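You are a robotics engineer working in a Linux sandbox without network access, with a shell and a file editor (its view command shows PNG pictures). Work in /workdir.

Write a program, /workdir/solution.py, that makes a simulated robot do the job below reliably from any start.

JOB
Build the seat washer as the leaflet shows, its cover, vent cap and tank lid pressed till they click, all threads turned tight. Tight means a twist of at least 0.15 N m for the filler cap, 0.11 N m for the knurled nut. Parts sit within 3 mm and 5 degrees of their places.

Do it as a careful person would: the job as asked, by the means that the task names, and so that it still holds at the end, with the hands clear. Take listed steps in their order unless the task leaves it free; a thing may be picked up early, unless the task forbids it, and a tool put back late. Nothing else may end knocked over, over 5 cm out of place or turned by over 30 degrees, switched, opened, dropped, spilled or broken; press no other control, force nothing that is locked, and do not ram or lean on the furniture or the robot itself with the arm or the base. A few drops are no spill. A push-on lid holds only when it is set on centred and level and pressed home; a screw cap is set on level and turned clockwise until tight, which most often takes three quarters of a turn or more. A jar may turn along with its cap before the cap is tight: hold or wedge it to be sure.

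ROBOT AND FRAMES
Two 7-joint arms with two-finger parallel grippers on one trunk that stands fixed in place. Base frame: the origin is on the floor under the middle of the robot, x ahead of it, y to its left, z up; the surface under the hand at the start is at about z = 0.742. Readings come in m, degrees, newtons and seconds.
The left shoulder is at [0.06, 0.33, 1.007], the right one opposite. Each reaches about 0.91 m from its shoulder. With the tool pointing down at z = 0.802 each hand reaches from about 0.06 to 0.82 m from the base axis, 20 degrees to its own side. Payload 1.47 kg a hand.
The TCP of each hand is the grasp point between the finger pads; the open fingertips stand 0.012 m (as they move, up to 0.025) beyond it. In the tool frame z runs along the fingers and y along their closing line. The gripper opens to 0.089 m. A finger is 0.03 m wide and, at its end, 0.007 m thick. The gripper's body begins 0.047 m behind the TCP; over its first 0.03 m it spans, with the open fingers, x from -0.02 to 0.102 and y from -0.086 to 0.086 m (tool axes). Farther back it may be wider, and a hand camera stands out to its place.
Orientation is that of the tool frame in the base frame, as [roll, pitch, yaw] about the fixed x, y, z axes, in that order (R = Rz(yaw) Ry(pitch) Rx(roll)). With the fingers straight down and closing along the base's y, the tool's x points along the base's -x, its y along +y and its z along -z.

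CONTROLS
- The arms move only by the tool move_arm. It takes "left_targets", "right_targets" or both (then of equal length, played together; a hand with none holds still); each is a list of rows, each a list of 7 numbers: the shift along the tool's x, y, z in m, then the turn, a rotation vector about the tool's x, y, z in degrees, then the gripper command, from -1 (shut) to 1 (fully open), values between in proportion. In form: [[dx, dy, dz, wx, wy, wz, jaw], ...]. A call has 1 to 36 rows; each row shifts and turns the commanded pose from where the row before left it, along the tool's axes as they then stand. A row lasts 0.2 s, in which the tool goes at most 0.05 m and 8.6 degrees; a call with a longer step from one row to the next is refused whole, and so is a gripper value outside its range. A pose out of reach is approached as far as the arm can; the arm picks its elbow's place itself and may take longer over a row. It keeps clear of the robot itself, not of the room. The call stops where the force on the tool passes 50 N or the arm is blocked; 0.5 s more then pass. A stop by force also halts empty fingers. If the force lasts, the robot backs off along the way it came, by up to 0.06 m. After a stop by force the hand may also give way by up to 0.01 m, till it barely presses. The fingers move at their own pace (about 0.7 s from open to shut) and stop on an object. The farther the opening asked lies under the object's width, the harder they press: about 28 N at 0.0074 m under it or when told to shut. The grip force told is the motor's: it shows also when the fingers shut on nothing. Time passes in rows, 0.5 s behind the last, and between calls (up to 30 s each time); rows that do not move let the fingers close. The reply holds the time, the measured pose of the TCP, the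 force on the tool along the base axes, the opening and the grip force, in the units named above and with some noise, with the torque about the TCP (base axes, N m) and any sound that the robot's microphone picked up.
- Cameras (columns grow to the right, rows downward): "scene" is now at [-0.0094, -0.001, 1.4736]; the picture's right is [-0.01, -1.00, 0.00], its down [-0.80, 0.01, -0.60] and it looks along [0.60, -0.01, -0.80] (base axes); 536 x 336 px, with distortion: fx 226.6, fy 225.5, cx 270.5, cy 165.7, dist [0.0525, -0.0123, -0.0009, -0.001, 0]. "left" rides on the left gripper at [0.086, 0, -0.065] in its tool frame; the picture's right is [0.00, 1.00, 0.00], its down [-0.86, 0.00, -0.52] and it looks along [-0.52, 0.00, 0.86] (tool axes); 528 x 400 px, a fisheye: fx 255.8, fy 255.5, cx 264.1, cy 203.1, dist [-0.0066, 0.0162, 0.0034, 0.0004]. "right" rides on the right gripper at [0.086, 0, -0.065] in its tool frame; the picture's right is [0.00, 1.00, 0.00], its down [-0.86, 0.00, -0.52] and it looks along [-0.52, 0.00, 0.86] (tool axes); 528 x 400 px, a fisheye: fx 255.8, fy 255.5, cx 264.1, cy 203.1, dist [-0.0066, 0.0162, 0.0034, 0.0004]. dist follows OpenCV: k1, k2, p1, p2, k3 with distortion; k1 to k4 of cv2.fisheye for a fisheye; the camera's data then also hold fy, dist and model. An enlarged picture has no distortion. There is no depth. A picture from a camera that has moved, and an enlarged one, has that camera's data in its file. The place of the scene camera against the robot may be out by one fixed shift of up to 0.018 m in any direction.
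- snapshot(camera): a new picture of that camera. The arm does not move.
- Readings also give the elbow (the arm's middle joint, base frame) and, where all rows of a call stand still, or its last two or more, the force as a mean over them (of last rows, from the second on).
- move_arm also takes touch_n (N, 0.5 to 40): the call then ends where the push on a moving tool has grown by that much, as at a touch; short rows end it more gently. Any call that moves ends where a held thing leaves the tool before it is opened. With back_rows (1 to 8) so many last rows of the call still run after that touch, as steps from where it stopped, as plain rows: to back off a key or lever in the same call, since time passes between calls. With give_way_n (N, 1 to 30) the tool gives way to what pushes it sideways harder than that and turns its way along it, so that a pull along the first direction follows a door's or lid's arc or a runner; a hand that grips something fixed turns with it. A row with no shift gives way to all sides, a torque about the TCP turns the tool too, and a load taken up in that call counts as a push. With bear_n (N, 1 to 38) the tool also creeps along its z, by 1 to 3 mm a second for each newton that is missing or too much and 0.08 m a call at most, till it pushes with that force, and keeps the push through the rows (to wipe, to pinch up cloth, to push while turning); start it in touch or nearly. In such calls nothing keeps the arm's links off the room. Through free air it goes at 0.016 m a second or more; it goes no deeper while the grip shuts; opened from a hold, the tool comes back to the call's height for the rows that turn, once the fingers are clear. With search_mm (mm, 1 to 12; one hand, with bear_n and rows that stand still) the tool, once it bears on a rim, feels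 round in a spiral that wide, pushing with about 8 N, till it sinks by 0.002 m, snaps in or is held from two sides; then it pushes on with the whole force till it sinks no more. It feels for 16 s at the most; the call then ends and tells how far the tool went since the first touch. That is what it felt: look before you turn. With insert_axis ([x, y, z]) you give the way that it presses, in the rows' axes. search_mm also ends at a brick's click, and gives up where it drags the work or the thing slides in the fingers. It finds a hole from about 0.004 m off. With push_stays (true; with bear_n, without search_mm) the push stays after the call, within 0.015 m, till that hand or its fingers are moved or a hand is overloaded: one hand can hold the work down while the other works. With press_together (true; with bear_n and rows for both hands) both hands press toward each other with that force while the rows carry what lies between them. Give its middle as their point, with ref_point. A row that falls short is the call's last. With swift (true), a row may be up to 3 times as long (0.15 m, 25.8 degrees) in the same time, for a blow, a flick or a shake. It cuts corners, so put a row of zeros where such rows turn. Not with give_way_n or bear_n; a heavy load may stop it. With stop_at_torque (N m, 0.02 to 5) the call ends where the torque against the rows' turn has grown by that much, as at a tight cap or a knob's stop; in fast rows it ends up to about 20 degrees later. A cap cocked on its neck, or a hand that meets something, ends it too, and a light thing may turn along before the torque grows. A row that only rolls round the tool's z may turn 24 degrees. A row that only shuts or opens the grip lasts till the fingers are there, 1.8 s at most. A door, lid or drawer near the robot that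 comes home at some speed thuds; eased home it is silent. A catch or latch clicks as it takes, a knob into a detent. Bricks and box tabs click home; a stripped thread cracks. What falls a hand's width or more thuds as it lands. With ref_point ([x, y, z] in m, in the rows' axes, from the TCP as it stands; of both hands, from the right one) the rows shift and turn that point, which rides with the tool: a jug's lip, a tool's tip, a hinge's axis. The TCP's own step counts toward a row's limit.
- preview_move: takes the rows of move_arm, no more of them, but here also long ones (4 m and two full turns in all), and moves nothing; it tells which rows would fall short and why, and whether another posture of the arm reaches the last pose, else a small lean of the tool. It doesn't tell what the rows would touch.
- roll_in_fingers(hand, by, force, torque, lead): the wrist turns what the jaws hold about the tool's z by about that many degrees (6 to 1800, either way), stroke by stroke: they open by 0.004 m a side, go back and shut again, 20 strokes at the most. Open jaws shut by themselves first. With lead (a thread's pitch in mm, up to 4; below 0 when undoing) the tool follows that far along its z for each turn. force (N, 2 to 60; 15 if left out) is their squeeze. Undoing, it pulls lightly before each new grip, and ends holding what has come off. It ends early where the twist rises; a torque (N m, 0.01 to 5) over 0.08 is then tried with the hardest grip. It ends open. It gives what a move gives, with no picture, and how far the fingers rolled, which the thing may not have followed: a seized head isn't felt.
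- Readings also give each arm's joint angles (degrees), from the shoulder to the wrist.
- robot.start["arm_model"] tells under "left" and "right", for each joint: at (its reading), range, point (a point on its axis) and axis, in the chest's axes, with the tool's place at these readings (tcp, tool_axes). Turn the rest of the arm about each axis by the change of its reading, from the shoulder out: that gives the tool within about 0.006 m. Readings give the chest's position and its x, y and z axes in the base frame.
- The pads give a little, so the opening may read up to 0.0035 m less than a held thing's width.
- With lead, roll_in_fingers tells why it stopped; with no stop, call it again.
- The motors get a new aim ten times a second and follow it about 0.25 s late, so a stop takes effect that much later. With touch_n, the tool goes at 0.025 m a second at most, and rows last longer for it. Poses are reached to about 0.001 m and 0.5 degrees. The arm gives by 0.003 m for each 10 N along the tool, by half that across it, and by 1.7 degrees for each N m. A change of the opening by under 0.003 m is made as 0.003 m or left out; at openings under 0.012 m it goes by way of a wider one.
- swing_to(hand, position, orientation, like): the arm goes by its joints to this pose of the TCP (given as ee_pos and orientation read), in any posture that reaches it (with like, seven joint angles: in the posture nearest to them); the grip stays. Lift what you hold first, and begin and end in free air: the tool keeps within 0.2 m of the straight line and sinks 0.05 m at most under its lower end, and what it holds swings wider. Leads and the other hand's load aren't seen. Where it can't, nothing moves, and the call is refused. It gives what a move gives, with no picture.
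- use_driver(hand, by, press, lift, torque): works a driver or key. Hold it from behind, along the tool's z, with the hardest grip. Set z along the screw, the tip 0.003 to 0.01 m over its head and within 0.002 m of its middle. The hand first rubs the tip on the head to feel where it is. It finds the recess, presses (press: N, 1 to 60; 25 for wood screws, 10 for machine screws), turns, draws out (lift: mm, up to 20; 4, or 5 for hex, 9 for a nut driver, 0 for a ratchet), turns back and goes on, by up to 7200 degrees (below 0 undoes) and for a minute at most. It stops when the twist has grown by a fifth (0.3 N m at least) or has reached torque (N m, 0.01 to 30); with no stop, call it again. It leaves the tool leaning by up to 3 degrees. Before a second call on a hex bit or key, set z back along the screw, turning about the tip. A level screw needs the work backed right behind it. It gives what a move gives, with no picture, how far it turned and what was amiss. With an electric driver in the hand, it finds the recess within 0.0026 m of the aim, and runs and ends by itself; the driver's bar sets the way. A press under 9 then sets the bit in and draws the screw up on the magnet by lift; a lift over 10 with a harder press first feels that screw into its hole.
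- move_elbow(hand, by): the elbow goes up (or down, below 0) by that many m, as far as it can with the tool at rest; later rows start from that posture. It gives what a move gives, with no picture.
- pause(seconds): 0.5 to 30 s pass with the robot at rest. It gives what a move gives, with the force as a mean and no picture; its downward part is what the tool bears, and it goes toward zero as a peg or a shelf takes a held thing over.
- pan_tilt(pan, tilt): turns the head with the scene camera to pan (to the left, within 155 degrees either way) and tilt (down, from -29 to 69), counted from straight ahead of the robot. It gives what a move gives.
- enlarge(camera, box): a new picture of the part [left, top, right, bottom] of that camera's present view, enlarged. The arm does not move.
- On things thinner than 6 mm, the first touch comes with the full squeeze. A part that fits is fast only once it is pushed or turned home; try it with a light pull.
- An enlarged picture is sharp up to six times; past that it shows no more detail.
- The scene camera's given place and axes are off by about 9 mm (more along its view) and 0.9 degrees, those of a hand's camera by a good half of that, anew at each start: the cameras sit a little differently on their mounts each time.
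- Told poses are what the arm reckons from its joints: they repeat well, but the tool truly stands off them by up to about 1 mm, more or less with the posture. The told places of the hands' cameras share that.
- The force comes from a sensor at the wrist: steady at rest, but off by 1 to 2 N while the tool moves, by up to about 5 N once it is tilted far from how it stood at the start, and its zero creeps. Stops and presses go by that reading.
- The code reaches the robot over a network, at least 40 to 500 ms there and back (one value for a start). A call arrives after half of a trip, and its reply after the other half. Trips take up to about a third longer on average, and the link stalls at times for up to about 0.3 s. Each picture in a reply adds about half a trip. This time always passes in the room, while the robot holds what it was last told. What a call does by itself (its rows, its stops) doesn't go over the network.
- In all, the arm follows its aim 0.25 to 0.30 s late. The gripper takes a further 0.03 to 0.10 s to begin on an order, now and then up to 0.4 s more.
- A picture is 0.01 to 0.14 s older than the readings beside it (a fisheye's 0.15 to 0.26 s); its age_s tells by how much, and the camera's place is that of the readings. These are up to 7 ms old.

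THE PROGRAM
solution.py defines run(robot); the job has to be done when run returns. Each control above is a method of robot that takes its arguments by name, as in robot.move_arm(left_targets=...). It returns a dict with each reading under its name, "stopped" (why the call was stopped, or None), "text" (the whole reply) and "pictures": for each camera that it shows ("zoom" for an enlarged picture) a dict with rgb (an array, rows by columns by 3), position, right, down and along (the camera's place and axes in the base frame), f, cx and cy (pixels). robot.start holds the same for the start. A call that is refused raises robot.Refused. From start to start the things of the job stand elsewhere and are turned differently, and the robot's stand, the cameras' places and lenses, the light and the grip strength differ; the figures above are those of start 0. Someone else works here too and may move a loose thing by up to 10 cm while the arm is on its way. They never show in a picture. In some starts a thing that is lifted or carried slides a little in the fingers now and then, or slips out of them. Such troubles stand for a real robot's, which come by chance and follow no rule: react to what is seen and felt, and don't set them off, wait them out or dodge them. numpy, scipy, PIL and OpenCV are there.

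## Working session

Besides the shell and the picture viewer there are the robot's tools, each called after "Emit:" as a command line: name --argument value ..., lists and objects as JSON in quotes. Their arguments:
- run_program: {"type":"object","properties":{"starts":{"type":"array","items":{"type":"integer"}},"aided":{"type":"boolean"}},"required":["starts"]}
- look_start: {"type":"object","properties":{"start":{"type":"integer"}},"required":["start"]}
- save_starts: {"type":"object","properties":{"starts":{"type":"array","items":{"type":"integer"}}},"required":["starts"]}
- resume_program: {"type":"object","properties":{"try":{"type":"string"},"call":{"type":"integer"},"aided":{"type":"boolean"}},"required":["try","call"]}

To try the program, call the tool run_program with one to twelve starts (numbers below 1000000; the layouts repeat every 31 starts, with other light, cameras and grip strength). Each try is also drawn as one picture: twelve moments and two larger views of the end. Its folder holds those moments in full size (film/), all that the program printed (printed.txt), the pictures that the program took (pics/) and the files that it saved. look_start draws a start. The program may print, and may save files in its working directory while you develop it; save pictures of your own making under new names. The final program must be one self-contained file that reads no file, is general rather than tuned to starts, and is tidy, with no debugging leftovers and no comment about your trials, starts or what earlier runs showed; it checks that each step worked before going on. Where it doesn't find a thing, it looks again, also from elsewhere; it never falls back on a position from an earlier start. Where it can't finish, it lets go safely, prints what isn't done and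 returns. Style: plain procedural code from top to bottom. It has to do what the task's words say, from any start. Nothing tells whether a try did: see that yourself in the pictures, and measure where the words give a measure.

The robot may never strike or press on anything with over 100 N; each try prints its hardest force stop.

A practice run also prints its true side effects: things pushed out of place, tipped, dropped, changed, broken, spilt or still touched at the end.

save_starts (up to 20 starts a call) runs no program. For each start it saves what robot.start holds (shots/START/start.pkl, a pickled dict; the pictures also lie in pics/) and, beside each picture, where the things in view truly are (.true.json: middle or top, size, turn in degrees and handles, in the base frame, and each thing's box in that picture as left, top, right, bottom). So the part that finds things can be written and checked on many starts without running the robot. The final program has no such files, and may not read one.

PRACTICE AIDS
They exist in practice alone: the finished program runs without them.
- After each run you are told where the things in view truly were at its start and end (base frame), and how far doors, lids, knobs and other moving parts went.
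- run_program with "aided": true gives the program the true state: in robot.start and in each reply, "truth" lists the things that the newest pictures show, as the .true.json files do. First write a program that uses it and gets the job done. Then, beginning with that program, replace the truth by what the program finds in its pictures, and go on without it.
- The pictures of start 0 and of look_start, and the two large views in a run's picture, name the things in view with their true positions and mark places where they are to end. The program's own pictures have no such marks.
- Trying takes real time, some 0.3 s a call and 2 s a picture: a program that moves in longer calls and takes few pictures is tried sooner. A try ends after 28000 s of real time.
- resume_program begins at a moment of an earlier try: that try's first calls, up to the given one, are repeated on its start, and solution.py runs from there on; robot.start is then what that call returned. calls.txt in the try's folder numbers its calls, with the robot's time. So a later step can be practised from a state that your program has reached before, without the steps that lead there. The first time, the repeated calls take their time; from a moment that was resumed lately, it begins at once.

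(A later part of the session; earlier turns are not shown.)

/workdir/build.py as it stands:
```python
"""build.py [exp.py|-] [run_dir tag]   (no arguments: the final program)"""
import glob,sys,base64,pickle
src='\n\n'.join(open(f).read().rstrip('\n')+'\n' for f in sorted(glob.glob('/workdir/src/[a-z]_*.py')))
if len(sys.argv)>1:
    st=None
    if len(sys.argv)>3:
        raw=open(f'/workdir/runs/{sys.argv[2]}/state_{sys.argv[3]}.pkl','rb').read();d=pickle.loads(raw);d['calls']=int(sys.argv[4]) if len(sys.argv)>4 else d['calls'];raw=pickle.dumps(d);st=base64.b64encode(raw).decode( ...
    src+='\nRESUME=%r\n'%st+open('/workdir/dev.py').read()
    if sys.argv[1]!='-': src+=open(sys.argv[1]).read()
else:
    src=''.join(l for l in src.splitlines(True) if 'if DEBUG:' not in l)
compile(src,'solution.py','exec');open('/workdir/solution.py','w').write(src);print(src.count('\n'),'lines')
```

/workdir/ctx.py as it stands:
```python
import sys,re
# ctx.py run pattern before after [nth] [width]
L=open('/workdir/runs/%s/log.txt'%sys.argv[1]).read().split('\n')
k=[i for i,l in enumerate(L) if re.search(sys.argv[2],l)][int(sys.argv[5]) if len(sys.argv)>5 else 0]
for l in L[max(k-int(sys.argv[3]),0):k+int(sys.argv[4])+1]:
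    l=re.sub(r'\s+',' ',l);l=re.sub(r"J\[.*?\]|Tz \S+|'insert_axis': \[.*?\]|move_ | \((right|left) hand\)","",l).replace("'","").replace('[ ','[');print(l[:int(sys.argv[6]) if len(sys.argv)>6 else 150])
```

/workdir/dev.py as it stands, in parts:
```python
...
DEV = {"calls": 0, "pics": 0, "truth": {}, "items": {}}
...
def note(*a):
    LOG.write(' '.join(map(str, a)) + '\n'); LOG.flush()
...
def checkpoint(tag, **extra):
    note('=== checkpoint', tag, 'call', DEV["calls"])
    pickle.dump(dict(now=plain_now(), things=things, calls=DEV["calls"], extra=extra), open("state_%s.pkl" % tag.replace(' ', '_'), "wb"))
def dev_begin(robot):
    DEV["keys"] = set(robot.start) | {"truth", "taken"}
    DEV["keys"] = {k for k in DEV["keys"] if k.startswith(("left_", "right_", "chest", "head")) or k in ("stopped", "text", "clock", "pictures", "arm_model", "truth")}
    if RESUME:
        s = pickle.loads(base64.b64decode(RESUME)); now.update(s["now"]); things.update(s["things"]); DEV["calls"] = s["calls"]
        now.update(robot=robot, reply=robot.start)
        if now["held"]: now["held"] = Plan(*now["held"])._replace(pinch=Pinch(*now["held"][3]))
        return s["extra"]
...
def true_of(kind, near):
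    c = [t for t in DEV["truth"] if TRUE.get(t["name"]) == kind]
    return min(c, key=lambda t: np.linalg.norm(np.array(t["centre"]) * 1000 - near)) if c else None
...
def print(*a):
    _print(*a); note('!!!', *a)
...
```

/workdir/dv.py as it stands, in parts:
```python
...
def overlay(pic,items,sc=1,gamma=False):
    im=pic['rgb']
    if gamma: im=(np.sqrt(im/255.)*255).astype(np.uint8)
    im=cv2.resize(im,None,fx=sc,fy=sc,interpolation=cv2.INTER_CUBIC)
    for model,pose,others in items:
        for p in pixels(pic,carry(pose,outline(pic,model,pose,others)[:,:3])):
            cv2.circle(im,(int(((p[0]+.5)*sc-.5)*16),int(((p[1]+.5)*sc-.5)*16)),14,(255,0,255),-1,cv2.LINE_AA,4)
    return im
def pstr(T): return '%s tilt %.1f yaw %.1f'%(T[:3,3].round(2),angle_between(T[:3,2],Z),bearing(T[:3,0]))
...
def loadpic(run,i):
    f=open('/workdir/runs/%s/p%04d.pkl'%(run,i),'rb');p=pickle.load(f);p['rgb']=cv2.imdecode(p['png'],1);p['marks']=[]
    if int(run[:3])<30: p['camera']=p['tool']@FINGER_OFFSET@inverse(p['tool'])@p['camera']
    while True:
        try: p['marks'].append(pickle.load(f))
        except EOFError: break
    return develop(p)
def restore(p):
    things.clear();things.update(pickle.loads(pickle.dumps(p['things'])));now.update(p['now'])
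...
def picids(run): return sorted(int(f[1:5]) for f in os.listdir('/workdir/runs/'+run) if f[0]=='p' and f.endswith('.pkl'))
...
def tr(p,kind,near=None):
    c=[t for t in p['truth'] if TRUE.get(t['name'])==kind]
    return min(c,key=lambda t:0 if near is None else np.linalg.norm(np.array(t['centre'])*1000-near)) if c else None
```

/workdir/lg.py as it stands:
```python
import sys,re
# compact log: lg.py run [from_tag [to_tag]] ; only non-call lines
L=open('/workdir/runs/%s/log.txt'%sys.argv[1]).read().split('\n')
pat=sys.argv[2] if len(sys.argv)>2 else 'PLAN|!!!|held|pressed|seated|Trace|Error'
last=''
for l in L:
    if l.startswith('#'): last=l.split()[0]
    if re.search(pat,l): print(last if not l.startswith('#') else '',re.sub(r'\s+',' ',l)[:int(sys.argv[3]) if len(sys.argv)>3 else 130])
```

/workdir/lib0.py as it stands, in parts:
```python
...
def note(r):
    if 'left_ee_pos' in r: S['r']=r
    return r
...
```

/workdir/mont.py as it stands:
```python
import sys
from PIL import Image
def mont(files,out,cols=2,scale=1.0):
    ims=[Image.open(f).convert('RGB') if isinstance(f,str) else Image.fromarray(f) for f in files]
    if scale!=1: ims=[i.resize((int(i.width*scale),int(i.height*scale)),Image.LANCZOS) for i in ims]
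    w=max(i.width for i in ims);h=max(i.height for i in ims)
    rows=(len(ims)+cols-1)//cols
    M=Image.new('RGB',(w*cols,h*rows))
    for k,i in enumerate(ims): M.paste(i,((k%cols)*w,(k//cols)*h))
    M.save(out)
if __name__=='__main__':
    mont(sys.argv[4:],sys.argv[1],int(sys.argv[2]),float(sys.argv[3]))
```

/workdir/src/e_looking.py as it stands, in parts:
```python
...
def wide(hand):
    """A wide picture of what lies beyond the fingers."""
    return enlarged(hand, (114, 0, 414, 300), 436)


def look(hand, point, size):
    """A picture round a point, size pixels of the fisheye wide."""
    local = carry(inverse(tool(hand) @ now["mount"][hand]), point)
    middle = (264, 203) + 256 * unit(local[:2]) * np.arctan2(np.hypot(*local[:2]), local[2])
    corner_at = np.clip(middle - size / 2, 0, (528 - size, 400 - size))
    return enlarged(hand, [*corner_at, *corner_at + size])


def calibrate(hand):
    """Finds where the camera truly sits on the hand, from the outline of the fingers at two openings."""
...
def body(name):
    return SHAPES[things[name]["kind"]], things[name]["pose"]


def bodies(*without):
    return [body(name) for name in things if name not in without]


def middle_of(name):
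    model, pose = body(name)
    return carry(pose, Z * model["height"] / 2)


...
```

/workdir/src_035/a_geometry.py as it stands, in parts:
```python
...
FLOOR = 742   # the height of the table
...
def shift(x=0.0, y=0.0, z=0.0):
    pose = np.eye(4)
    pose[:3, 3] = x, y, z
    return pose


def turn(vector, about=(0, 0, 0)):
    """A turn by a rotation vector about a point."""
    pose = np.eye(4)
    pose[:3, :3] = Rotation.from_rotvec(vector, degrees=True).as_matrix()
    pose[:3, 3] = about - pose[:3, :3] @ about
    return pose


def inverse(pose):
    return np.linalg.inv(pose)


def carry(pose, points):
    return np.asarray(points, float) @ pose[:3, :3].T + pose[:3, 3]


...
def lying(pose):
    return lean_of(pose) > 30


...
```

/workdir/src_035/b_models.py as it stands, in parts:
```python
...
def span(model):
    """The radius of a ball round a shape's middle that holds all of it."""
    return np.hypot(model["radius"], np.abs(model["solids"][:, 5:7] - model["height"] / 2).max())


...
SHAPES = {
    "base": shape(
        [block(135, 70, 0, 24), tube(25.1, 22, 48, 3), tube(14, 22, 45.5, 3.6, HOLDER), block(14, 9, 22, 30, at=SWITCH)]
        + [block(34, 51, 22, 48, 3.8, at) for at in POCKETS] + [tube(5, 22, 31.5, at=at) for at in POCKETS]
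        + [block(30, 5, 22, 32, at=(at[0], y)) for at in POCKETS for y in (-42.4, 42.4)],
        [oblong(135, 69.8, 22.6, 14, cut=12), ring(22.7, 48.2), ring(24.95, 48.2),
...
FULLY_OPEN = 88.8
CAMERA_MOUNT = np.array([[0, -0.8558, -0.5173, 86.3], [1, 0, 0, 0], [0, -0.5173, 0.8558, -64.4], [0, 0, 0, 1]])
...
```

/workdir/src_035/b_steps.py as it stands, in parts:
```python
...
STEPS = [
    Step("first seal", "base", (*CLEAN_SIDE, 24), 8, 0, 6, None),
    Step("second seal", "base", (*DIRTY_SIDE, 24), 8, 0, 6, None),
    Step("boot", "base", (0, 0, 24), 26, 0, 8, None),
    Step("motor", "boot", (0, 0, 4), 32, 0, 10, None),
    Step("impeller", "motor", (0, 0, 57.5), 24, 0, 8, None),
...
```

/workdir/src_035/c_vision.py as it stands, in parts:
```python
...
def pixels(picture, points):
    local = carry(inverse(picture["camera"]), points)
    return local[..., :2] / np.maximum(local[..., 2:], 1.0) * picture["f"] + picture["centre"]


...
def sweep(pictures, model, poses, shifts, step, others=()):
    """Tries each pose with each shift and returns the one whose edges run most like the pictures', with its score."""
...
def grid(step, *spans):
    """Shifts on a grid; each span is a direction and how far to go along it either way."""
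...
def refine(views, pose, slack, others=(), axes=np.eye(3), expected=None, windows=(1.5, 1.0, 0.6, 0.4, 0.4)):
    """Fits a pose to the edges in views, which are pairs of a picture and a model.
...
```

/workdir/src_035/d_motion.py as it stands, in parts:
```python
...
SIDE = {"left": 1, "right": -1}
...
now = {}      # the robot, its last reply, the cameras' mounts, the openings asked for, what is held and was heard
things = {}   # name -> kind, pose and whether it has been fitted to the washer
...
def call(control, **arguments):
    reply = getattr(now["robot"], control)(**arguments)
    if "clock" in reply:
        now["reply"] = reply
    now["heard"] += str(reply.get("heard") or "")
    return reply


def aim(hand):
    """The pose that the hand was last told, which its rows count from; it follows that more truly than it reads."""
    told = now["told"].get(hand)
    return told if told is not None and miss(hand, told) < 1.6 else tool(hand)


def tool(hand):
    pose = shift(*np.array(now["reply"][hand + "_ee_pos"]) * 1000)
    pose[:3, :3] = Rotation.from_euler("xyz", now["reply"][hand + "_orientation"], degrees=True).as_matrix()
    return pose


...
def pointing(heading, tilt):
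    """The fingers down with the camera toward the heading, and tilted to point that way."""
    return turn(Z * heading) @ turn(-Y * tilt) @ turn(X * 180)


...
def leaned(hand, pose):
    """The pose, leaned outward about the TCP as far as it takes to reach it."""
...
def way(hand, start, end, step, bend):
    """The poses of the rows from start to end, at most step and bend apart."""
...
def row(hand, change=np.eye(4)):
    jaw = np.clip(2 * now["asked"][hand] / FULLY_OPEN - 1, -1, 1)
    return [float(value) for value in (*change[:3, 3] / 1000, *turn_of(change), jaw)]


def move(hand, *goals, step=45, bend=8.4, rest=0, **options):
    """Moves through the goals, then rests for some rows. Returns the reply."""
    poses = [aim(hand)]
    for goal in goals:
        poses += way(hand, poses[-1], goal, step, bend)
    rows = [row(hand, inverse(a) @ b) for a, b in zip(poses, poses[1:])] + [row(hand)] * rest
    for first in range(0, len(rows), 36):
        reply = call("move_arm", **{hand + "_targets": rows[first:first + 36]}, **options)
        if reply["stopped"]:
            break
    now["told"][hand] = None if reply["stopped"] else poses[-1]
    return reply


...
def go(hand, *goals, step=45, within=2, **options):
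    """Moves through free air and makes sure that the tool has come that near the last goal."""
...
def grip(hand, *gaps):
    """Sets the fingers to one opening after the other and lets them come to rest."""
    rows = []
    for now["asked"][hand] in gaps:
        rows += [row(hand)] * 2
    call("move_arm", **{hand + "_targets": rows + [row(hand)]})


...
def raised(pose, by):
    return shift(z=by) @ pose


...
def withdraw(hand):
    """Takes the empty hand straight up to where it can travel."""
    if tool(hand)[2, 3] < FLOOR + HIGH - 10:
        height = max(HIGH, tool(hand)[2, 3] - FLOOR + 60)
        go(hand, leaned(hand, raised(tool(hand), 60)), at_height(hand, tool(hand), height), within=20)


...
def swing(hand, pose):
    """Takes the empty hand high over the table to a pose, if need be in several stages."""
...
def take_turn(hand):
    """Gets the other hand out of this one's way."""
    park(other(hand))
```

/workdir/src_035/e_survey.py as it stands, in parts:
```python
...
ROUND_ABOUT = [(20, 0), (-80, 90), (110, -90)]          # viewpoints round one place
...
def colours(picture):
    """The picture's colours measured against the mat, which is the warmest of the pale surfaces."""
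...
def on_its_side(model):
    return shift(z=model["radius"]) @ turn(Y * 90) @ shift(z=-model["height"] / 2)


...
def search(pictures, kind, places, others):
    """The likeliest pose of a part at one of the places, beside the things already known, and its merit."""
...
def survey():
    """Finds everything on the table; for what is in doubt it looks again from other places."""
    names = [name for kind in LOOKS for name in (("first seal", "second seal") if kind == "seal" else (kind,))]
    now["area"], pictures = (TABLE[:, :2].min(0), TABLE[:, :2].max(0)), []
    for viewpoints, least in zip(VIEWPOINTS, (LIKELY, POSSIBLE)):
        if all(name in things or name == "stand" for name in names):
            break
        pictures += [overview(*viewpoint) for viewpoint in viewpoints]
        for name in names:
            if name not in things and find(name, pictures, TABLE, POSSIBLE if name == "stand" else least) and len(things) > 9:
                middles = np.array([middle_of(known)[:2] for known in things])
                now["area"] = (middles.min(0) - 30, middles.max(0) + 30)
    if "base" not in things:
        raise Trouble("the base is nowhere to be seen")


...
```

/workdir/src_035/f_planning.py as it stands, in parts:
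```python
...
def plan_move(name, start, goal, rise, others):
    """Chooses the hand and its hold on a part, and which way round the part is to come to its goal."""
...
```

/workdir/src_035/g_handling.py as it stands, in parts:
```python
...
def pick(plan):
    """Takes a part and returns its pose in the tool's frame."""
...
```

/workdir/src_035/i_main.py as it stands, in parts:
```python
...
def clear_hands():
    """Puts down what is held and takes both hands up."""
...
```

```bash
cd /workdir && python3 ctx.py 035_start32 "nut: it doesn" 12 32 0 150 | grep -v "picture"; echo; python3 ctx.py 035_start32 "nozzle: it doesn" 6 8 0 150 | grep -v "picture"; for k in impeller lid; do echo; python3 ctx.py 035_start39 "$k: it doesn" 8 8 0 150 | grep -v "picture"; done; echo;  python3 ctx.py 035_start14 "fingers met" 8 12 0 150 | grep -v "picture"
```

```text
#222 496s L 6 [685.6, -35.1, 866.7] F [0.1, 0.6, 0.0]  g 61.2 0.0 
#223 498s L 10 {touch_n: 5} [685.7, -35.1, 831.1] F [0.0, 0.5, 0.1]  g 61.2 0.1  
#224 501s L 5 [685.7, -34.9, 831.2] F [0.2, 0.6, 0.1]  g 46.7 24.4 
#225 504s swing R 0 [703.2, -44.6, 991.5] F [0.6, -0.2, -0.2]  g 29.6 0.1  
#226 506s R 5 [703.4, -45.2, 900.5] F [0.4, 0.1, -0.3]  g 29.6 0.0 
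#227 507s R 3 [703.4, -45.2, 900.9] F [0.3, 0.0, -0.4]  g 29.6 0.2 
 washer 0.84 490 d[-0.65 -0.18 1.1 ] r[-0.03 0.11 -0.03] [703.1 -45.43 743.1 ] tilt 0.1 yaw -92.8
 sight motor 0 d[0. 0. 0.] r[0. 0. 0.] [703.16 -45.42 771.1 ] tilt 0.1 yaw -2.7
 sight nut 0 d[0. 0. 0.] r[0. -0. 0.] [703.3 -45.38 846.3 ] tilt 0.1 yaw 27.0
 askew nut 0.72 [710.21 -45.94 847.63] tilt 5.7 yaw 27.0
 seated nut 0.72 d[6.92 -0.55 7.03] r[-2.66 -5.08 -0.06]
!!! nut: it doesnt sit right
#229 510s R 5 [703.3, -44.7, 992.2] F [0.4, 0.0, -0.8]  g 29.6 0.0 
#230 512s L 3 [685.7, -34.9, 831.2] F [0.1, 0.5, 0.0]  g 56.6 0.2 
#231 514s L 7 [686.1, -35.1, 994.9] F [-2.1, 2.4, -1.2]  g 56.6 0.1 stopped in row 7: the force on the tool passed its limit at 50 N (the readings are
!!! nut: the arm was stopped on its way
SEEK base
#232 519s swing L 0 [379.8, 499.6, 1041.8] F [0.2, 0.6, -0.1]  g 56.6 0.1  {stops so far: 1, the hardest at 50 N}
#233 520s swing R 0 [655.0, -45.2, 1016.4] F [1.1, 0.4, -0.9]  g 29.6 0.0  {stops so far: 1, the hardest at 50 N}
#234 522s R 3 [655.5, -45.7, 1016.5] F [0.5, 0.2, -0.8]  g 88.9 0.1 {stops so far: 1, the hardest at 50 N}
#236 525s swing R 0 [555.5, 44.7, 1017.1] F [0.7, 0.2, -0.7]  g 88.9 0.0  {stops so far: 1, the hardest at 50 N}
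#237 527s R 3 [555.5, 44.8, 1017.1] F [0.6, 0.2, -0.7]  g 88.9 0.0 {stops so far: 1, the hardest at 50 N}
#239 529s swing R 0 [671.6, -134.6, 1015.7] F [0.6, 0.4, -1.0]  g 88.9 0.1  {stops so far: 1, the hardest at 50 N}
#240 530s R 3 [671.9, -135.5, 1016.5] F [0.6, 0.2, -0.7]  g 88.9 0.0 {stops so far: 1, the hardest at 50 N}
 search base 3 0.72 [702.29 -44.88 742. ] tilt 0.0 yaw -92.7
 sought base [702.29 -44.88 742. ] tilt 0.0 yaw -92.7
 true-minus-mine base [0.7 -0.1 -0. ] true [0.703, -0.045, 0.766] tilt 0 yaw -93.0
#242 538s swing R 0 [707.0, -43.9, 992.3] F [0.7, 0.1, -0.4]  g 88.9 0.0  {stops so far: 1, the hardest at 50 N}
#243 540s R 4 [706.4, -43.8, 906.5] F [0.5, 0.0, -0.4]  g 88.9 0.1 {stops so far: 1, the hardest at 50 N}
#244 542s R 3 [706.4, -43.8, 906.4] F [0.4, 0.0, -0.4]  g 29.6 0.1 {stops so far: 1, the hardest at 50 N}
 washer 0.87 525 d[1.3 -0.32 1.04] r[-0.07 -0.1 -0.01] [703.59 -45.19 743.04] tilt 0.1 yaw -92.8
 sight motor 0 d[0. 0. 0.] r[0. 0. 0.] [703.54 -45.16 771.04] tilt 0.1 yaw -2.6
 sight nut 0.91 d[-0.17 -0.48 -4.07] r[0.02 0.25 -0. ] [703.24 -45.55 842.17] tilt 0.2 yaw 27.1
 seated nut 0.91 d[-0.18 -0.47 1.63] r[0.02 0.25 -0. ]
 true-minus-mine nut [0.7 0.5 -2.7] true [0.704, -0.045, 0.846] tilt 0 yaw -3.0
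#246 544s R 4 [703.2, -45.0, 894.6] F [0.6, -0.3, -0.2]  g 29.6 0.1 {stops so far: 1, the hardest at 50 N}
#247 546s R 7 {touch_n: 5} [703.0, -45.4, 872.5] F [0.3, -0.1, 0.0]  g 29.6 0.1 {stops so far: 1, the hardest at 50 N}
#248 548s R 3 {swift: True} [703.0, -45.4, 872.4] F [0.4, -0.2, -0.3]  g 29.6 0.1 {stops so far: 1, the hardest at 50 N}
#249 549s R 3 [703.0, -45.4, 872.4] F [0.2, -0.3, -0.2]  g 29.6 0.1 {stops so far: 1, the hardest at 50 N}
#250 551s R 3 [703.0, -45.4, 872.5] F [0.4, -0.1, -0.1]  g 21.7 28.0 {stops so far: 1, the hardest at 50 N}

#599 1308s L 5 [648.7, -42.0, 880.7] F [0.3, 0.3, -0.4]  g 62.7 0.2 {stops so far: 1, the hardest at 50 N}
 washer 0.76 239 d[0.26 -0.03 0.08] r[0.05 -0.17 -0.04] [703.18 -44.49 742.08] tilt 0.2 yaw -92.7
 sight nozzle 0.81 d[3.6 -1.93 0.7 ] r[-1.1 -1.99 -1.38] [654.77 -44.03 766.63] tilt 2.4 yaw 85.9
 askew nozzle 0 [654.77 -44.03 766.63] tilt 2.4 yaw 85.9
 seated nozzle 0.81 d[3.6 -1.93 0.7 ] r[-1.1 -1.99 -1.38]
!!! nozzle: it doesnt sit right
#601 1312s L 6 [648.6, -42.1, 991.9] F [0.4, 0.5, -0.3]  g 62.7 0.1 {stops so far: 1, the hardest at 50 N}
PLAN nozzle final 29 right pinch 54.2 tilt 12 from [653. -43. 767.] roll 148 to [651. -42. 766.] roll 149
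#602 1316s swing L 0 [379.5, 499.8, 1041.9] F [0.4, 0.4, -0.3]  g 62.7 0.1  {stops so far: 1, the hardest at 50 N}
#603 1318s swing R 0 [650.0, -42.7, 992.2] F [0.4, -0.1, -0.4]  g 25.1 0.1  {stops so far: 1, the hardest at 50 N}
#604 1320s R 3 [650.1, -42.6, 992.1] F [0.6, 0.1, -0.6]  g 68.4 0.0 {stops so far: 1, the hardest at 50 N}
#606 1322s R 5 [649.6, -43.1, 893.9] F [0.4, 0.1, -0.7]  g 68.4 0.1 {stops so far: 1, the hardest at 50 N}
#607 1324s R 5 {touch_n: 5} [649.8, -43.0, 884.6] F [0.5, 0.0, -0.4]  g 68.4 0.0 {stops so far: 1, the hardest at 50 N}

#125 247s R 3 [613.4, -135.8, 851.4] F [-0.1, 0.0, -0.1]  g 54.7 0.1 
#126 248s R 5 [613.1, -136.0, 872.8] F [-0.2, -0.1, 0.1]  g 54.7 0.1 
 washer 0.83 435 d[-0.02 -0.21 -0.33] r[0.16 -0.18 0.03] [612.66 -136.24 741.67] tilt 0.2 yaw -87.8
 sight motor 0.46 d[-1.43 -1.25 0.04] r[0.12 -0.12 0. ] [611.13 -137.57 769.71] tilt 0.4 yaw -11.1
 sight impeller 0.61 d[2.01 1.53 -0.3 ] r[1.11 -1.24 0. ] [612.84 -136.33 826.91] tilt 2.1 yaw -10.9
 askew impeller 0.81 [614.31 -135.76 828.02] tilt 0.8 yaw -10.9
 seated impeller 0.81 d[3.49 2.1 0.81] r[-0.6 1.02 0. ]
!!! impeller: it doesnt sit right
#128 253s R 6 [613.1, -136.6, 991.9] F [0.1, 0.1, -0.1]  g 54.7 0.1 
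PLAN impeller final 8 right pinch 46.8 tilt 0 from [614. -136. 828.] roll 15 to [611. -138. 827.] roll -0
#129 254s swing R 0 [614.4, -135.6, 991.8] F [-0.4, 0.0, -0.1]  g 54.7 0.1  
#130 256s R 3 [614.7, -135.5, 991.7] F [-0.2, 0.2, -0.1]  g 60.9 0.0 
#132 258s R 5 [614.1, -135.7, 879.5] F [-0.1, 0.1, 0.1]  g 60.9 0.1 
#133 259s R 5 {touch_n: 5} [614.5, -135.6, 869.5] F [0.0, -0.1, 0.1]  g 60.9 0.1 

#501 996s R 3 [622.1, -230.1, 908.5] F [-0.4, -0.2, -0.3]  g 24.0 0.0 
#502 998s R 5 [620.7, -230.2, 930.1] F [-0.1, -0.3, -0.3]  g 24.0 0.1 
 washer 0.81 205 d[0.28 0.41 0.95] r[0.07 -0.26 -0.09] [613.92 -136.63 742.95] tilt 0.3 yaw -88.0
 sight waste 0.83 d[-0.29 0.54 -0.08] r[-0.09 0.9 0.22] [616.81 -230.07 775.47] tilt 0.6 yaw 92.3
 sight lid 0.76 d[2.91 -0.12 0.81] r[-0.61 -4.62 0.27] [620.73 -230.16 867.28] tilt 4.0 yaw 92.5
 askew lid 0.87 [622.29 -229.87 868.8 ] tilt 6.1 yaw 92.3
 seated lid 0.87 d[4.48 0.16 3.33] r[-0.24 -6.73 0.06]
!!! lid: it doesnt sit right
#504 1001s R 5 [621.5, -230.6, 991.8] F [0.0, -0.1, -0.2]  g 24.0 0.1 
PLAN lid final 10 right pinch 16.3 tilt 0 from [621. -230. 869.] roll -8 to [618. -230. 865.] roll -8
#505 1002s swing R 0 [621.1, -229.9, 992.5] F [0.0, -0.4, -0.4]  g 24.0 0.0  
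#506 1004s R 3 [621.0, -229.6, 992.5] F [-0.2, -0.4, -0.4]  g 29.9 0.1 
#508 1005s R 4 [620.7, -229.8, 941.7] F [-0.2, -0.1, -0.3]  g 29.9 0.0 
#509 1007s R 5 {touch_n: 5} [621.0, -229.8, 932.3] F [0.1, -0.3, 0.1]  g 29.9 0.0 

=== checkpoint first seal call 28
PLAN first seal final 36 left pinch 25.8 tilt 12 from [627. 326. 742.] roll -131 to [633. 152. 766.] roll -40
#29 81s swing R 0 [380.0, -499.8, 1041.9] F [0.4, -0.1, 0.2]  g 88.8 0.0  
#30 83s swing L 0 [627.5, 325.6, 991.7] F [-0.8, -0.2, -0.5]  g 88.8 0.0  
#31 85s L 3 [627.2, 325.6, 992.1] F [-0.9, 0.0, -0.5]  g 40.0 0.1 
#33 88s L 5 [627.0, 325.8, 871.6] F [-0.7, 0.0, -0.8]  g 40.0 0.0 
#34 92s L 20 {touch_n: 5} [626.8, 326.1, 798.8] F [-0.6, -0.2, -0.6]  g 40.0 0.1  stopped in row 17: TOUCH 
!!! first seal: the fingers met something
#35 95s L 7 [626.2, 325.3, 992.3] F [-0.6, -0.4, -0.6]  g 40.0 0.0 
PLAN first seal final 36 left pinch 25.8 tilt 12 from [627. 326. 742.] roll -131 to [633. 152. 766.] roll -40
#36 96s swing L 0 [627.3, 325.7, 991.9] F [-0.5, -0.4, -0.6]  g 40.0 0.1  
#37 98s L 3 [627.3, 325.7, 992.0] F [-0.6, -0.5, -0.7]  g 40.0 0.0 
 search clean 1 0.78 [713.16 264.96 742. ] tilt 0.0 yaw 116.8
!!! first seal: something has been moved
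PLAN first seal final 30 left pinch 25.8 tilt 8 from [627. 326. 742.] roll -86 to [633. 152. 766.] roll -41
#39 103s swing L 0 [626.9, 326.2, 992.2] F [-0.3, -0.3, -0.2]  g 40.0 0.1  
#40 104s L 3 [626.8, 326.1, 992.3] F [-0.7, -0.4, -0.3]  g 40.0 0.0 
#42 107s L 5 [626.7, 326.1, 871.8] F [-0.5, -0.2, -0.6]  g 40.0 0.1 
```

```bash
cd /workdir && cat > t23.py <<'EOF'
exec(open('dv.py').read())
P=[loadpic('035_start40',i) for i in (171,174,177)];restore(P[0]);m=SHAPES['nut'];others=bodies('nut');views=[(p,m) for p in P]
print(tr(P[0],'nut'),[p['hand'] for p in P])
best=[]
for yaw in range(0,360,15):
    pose=shift(622,210,742)@turn(Z*yaw)@on_its_side(m)
    s,pose=sweep(P,m,[pose],grid(1,(X,3),(Y,3)),1,others)
    pose,share,count=refine(views,pose,(4,4,4,8,8,8),others,windows=(2,1.5,1,.7))
    best.append((share,yaw,s,count,pose))
for b in sorted(best,key=lambda b:-b[0])[:4]: print(round(b[0],2),b[1],round(b[2],2),b[3],pstr(b[4]))
pose=max(best,key=lambda b:b[0])[4]
ims=[]
for p in P:
    c=pixels(p,carry(pose,Z*6)).astype(int);im=overlay(p,[(m,pose,others)],3);ims.append(im[max(c[1]*3-180,0):c[1]*3+180,max(c[0]*3-180,0):c[0]*3+180][::-1,::-1])
p=loadpic('035_start31',41);restore(p);n,T=p['marks'][-1];things[n]['pose']=T;c=pixels(p,middle_of(n)).astype(int)
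for items in ([],[(*body(n),bodies(n))]):
    im=overlay(p,items,3);ims.append(im[max(c[1]*3-180,0):c[1]*3+180,max(c[0]*3-180,0):c[0]*3+180][::-1,::-1])
mont(ims,'v.png',5,0.8)
for r in ('035_start40','035_start31'):
  for i in picids(r)[4:30]:
    p=loadpic(r,i);t=np.log(p['rgb'][::5,::5].reshape(-1,3)+8.);c=colours(p)[::5,::5].reshape(-1,3)
    tone=np.log(cv2.GaussianBlur(p["rgb"].astype(np.float32), (0, 0), 1.0) + 8)
    print(p['hand'][0],np.exp(tone.mean(2)-colours(p)[...,2]).mean().round(),((tone[...,0]-tone[...,1])-colours(p)[...,0]).mean().round(2),end='; ')
  print()
EOF
python3 t23.py
```

```text
{'name': 'knurled nut', 'centre': [0.622, 0.21, 0.752], 'size': [0.022, 0.022, 0.013], 'yaw': 45.0, 'tilt': 90, 'foot_top_z': [0.738, 0.767]} ['left', 'left', 'left']
0.91 135 0.52 230 [625.09 204.45 752.6 ] tilt 89.4 yaw 134.7
0.9 315 0.56 271 [615.66 214.06 752.8 ] tilt 90.6 yaw 134.8
0.68 300 0.18 272 [615.85 214.13 752.81] tilt 90.4 yaw 118.6
0.6 45 0.37 300 [620.23 206.62 752.71] tilt 90.6 yaw -134.6
l 145.0 -0.0; l 150.0 0.0; r 152.0 -0.01; r 143.0 -0.0; r 146.0 0.01; r 156.0 -0.01; l 150.0 -0.0; l 129.0 -0.0; l 134.0 -0.0; l 138.0 -0.0; l 136.0 -0.0; l 139.0 -0.0; l 137.0 -0.0; r 155.0 -0.01; r 137.0 -0.01; r 145.0 -0.01; r 150.0 -0.01; l 147.0 -0.0; l 149.0 -0.0; l 115.0 -0.0; l 126.0 -0.0; l 169.0 0.0; l 144.0 -0.0; l 134.0 -0.0; l 134.0 -0.0; l 173.0 -0.02; 
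l 153.0 0.06; l 163.0 0.05; r 149.0 0.07; r 155.0 0.07; r 162.0 0.08; r 159.0 0.07; l 141.0 0.06; l 137.0 0.05; l 126.0 0.06; l 135.0 0.05; l 144.0 0.06; l 128.0 0.06; l 130.0 0.06; l 128.0 0.06; r 151.0 0.07; r 136.0 0.07; r 144.0 0.07; r 150.0 0.07; r 168.0 0.07; r 137.0 0.07; r 145.0 0.07; r 141.0 0.07; r 145.0 0.07; r 139.0 0.07; r 137.0 0.07; r 142.0 0.07; 
```

View /workdir/v.png

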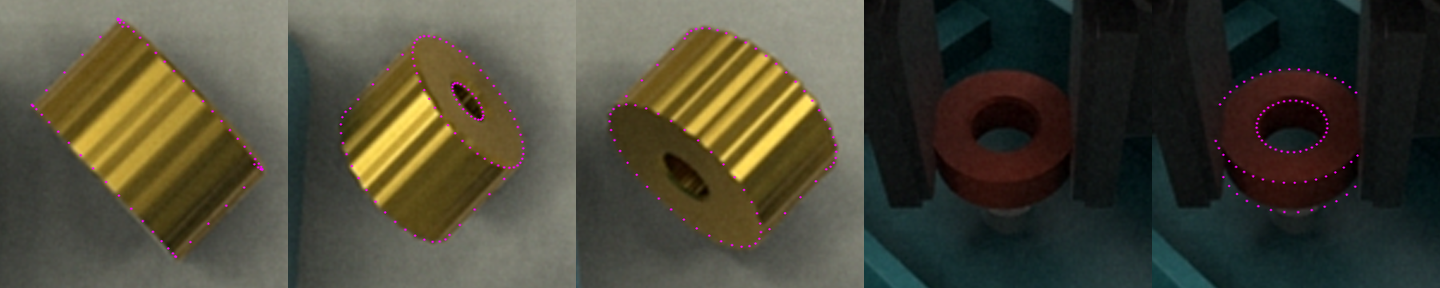

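```bash
cd /workdir && for r in runs/02[5789]* runs/03*; do grep -B3 -H "slipped" $r/log.txt 2>/dev/null | grep -i "left the tool\|slipped" | sed 's/runs\///; s/\/log.txt//; s/J\[.*\]//; s/  */ /g' | cut -c1-190; done; echo; for r in runs/035*; do python3 lg.py ${r#runs/} "held " 100 | awk -v r=${r#runs/035_} '{s=$0; gsub(/[\[\]dr]/," ",s)} {print r, $0}' | python3 -c "
import sys,re,numpy as np
for l in sys.stdin:
    m=re.search(r'held (.*?) ([\d.]+) d\[(.*?)\] r\[(.*?)\]',l)
    if m and 'seal' not in l:
        d=np.array(m[3].split(),float);r=np.array(m[4].split(),float)
        if np.abs(d).max()>2.2 or np.abs(r).max()>3 or float(m[2])<.6: print(l.strip())
"; done
```

```text
028_start3-#131 240s move_ R 5 [507.9, 86.0, 824.9] F [0.0, 0.1, -0.1] Tz -0.01 g 38.7 0.1 stopped in row 5 (right hand): the held thing left the tool 
028_start3:!!! boot: it slipped out of the fingers
034_start1-#467 1022s move_ R 4 [789.9, -283.8, 869.9] F [0.2, -0.5, -0.5] Tz 0.02 g 0.0 20.6 stopped in row 4 (right hand): the held thing left the tool 
034_start1:!!! waste: it slipped out of the fingers
034_start6-#75 152s move_ L 11 [678.0, 74.9, 849.3] F [0.3, -0.1, -0.1] Tz -0.01 g 30.4 0.0 stopped in row 11 (left hand): the held thing left the tool 
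034_start6:!!! boot: it slipped out of the fingers
034_start7-#257 566s move_ R 5 [572.5, -216.4, 776.1] F [0.2, 0.6, 0.3] Tz 0.0 g 42.0 2.1 stopped in row 5 (right hand): the held thing left the tool 
034_start7-#258 567s move_ R 5 [571.6, -216.8, 805.3] F [0.3, 0.4, 0.1] Tz -0.01 g 38.7 0.0 stopped in row 4 (right hand): the held thing left the tool 
034_start7:!!! foam: it slipped out of the fingers
034_start7-#475 1039s move_ R 11 [681.7, -306.5, 938.8] F [0.5, -0.5, 0.6] Tz 0.01 g 7.5 0.0 stopped in row 5 (right hand): the held thing left the tool {'heard': 'thud'}
034_start7:!!! lid: it slipped out of the fingers
034_start9-#287 621s move_ L 5 [568.2, -125.2, 807.9] F [-0.7, 0.1, 0.0] Tz 0.0 g 38.8 0.1 stopped in row 5 (left hand): the held thing left the tool 
034_start9:!!! foam: it slipped out of the fingers
035_start11-#65 149s move_ L 3 [643.6, 123.4, 803.3] F [0.0, 0.1, -0.3] Tz 0.01 g 21.9 5.7 stopped in row 3 (left hand): the held thing left the tool 
035_start11:!!! first seal: it slipped out of the fingers
035_start12-#115 294s move_ L 5 [434.8, -201.7, 875.1] F [-0.6, 0.2, -0.5] Tz 0.0 g 22.4 0.1 stopped in row 3 (left hand): the held thing left the tool 
035_start12:!!! first seal: it slipped out of the fingers
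035_start34-#133 276s move_ R 20 [519.6, 71.8, 925.5] F [-0.5, 0.2, -0.5] Tz 0.0 g 31.2 0.0 stopped in row 4 (right hand): the held thing left the tool 
035_start34:!!! boot: it slipped out of the fingers
035_start40-#156 347s move_ L 11 [599.1, 146.4, 911.7] F [-0.1, 0.2, 0.3] Tz -0.01 g 8.4 0.0 stopped in row 5 (left hand): the held thing left the tool {'heard': 'thud'}
035_start40:!!! nut: it slipped out of the fingers

start13 #529  held nozzle 0.82 d[-3.74 0.13 -0.33] r[-0.01 -2.11 -0.11]
start34 #188  held boot 0.59 d[-0.34 -0.06 0.93] r[0.02 0.55 0.28]
start34 #205  held boot 0.57 d[2.32 0.1 0.9 ] r[-0.03 4.31 -0.29]
start34 #251  held motor 0.95 d[-1.79 0.03 -2.23] r[-0.08 -2.22 -0.06]
start34 #333  held motor 0.95 d[ 0.15 -0.09 2.23] r[0.15 0.07 0.11]
start36 #108  held motor 0.94 d[ 2.43 0.08 -0.32] r[0.05 2.66 0. ]
start39 #497  held lid 0.86 d[-2.28 0.03 1.68] r[ 0.1 0.2 -0. ]
```

```bash
cd /workdir && cat > x3.py <<'EOF'

def true_pose_guess(name):
    t = true_of(things[name]["kind"], tool(DEV["hand"])[:3, 3])
    return t
def run(robot):
    dev_begin(robot)
    things.clear()
    now.update(robot=robot, reply=robot.start, mount={}, told={}, asked=dict.fromkeys(SIDE, FULLY_OPEN), held=None, lost=None, fast=None, heard="")
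    rng = np.random.default_rng(int(abs(robot.start["left_ee_pos"][0] * 1e4 + robot.start["right_ee_pos"][1] * 1e6)))
    for hand in SIDE: calibrate(hand)
    survey()
    checkpoint("survey", first=0)
    names = [s.name for s in STEPS if s.name in things and s.name != "second seal"]
    rng.shuffle(names)
    done = 0
    for name in names:
        if done >= 9: break
        try:
            clear_hands(); now["lost"] = None
            step = [s for s in STEPS if s.name == name][0]
            start = things[name]["pose"]
            plan = plan_move(name, start, start if not lying(start) else shift(*middle_of(name)[:2], FLOOR), 20, bodies(name))
            if plan.cost > 45: continue
            pick(plan); hand = plan.hand
            a = tool(hand); go(hand, leaned(hand, raised(a, 30)), step=15, within=99)
            top = leaned(hand, raised(a, rng.uniform(125, 145)))
            target = things["base"]["pose"][:3, 3] + things["base"]["pose"][:3, 0] * rng.choice([-94, 0, 94])
            end = leaned(hand, shift(*(target - a[:3, 3])[:2]) @ top)
            poses = [aim(hand)]
            for goal in (top, end): poses += way(hand, poses[-1], goal, 45, 8.4)
            k = int(rng.integers(3, max(len(poses) - 1, 4))) if rng.random() < 0.5 else int(rng.integers(3, 5))
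            rows = []
            for i, (p, q) in enumerate(zip(poses, poses[1:])):
                if i >= k: now["asked"][hand] = plan.pinch.width + 10
                rows.append(row(hand, inverse(p) @ q))
            now["asked"][hand] = plan.pinch.width + 10
            call("move_arm", **{hand + "_targets": rows[:k + 3] + [row(hand)] * 3}); now["told"][hand] = None
            now["held"] = None; last = tool(hand)[:3, 3]
            call("pause", seconds=2)
            withdraw(hand); done += 1
            hand = "left" if last[1] > 0 else "right"
            def over(x, y):
                pose = pointing(0, 14)
                pose[:3, 3] = (np.clip(x, 440, 740), y, FLOOR + 358) - pose[:3, :3] @ CAMERA_MOUNT[:3, 3]
                take_turn(hand); swing(hand, leaned(hand, pose))
                if now["asked"][hand] < 80: grip(hand, FULLY_OPEN)
            ids = []; t = None; noise = rng.normal(0, 3, 3)
            for offset in ROUND_ABOUT:
                over(*last[:2] + offset)
                w = wide(hand)
                t = true_of(things[name]["kind"], last)
                c = np.array(t["centre"]) * 1000 if t else last * (1, 1, 0) + Z * 755
                z = look(hand, c + noise, min(1.8 * span(body(name)[0]) + 70, 220) if t else 220)
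                ids += [w["id"], z["id"]]
            note("DROP", name, "|", ids, "|", last.round().tolist(), "|", t and (t["centre"], t["tilt"], t["yaw"]), "| from", start[:3, 3].round().tolist(), "k", k, len(poses))
            if t:
                half = body(name)[0]["height"] / 2
                things[name]["pose"] = shift(*c) @ turn(Z * t["yaw"]) @ turn(Y * t["tilt"]) @ shift(z=-half)
                if c[2] < 700: del things[name]
            else: things[name]["pose"] = shift(*last[:2], FLOOR)
        except (Trouble, robot.Refused) as e:
            note("!!!", name, e)
        except Exception:
            note(traceback.format_exc())
    clear_hands()
EOF
python3 build.py x3.py
```

```text
1890 lines
```

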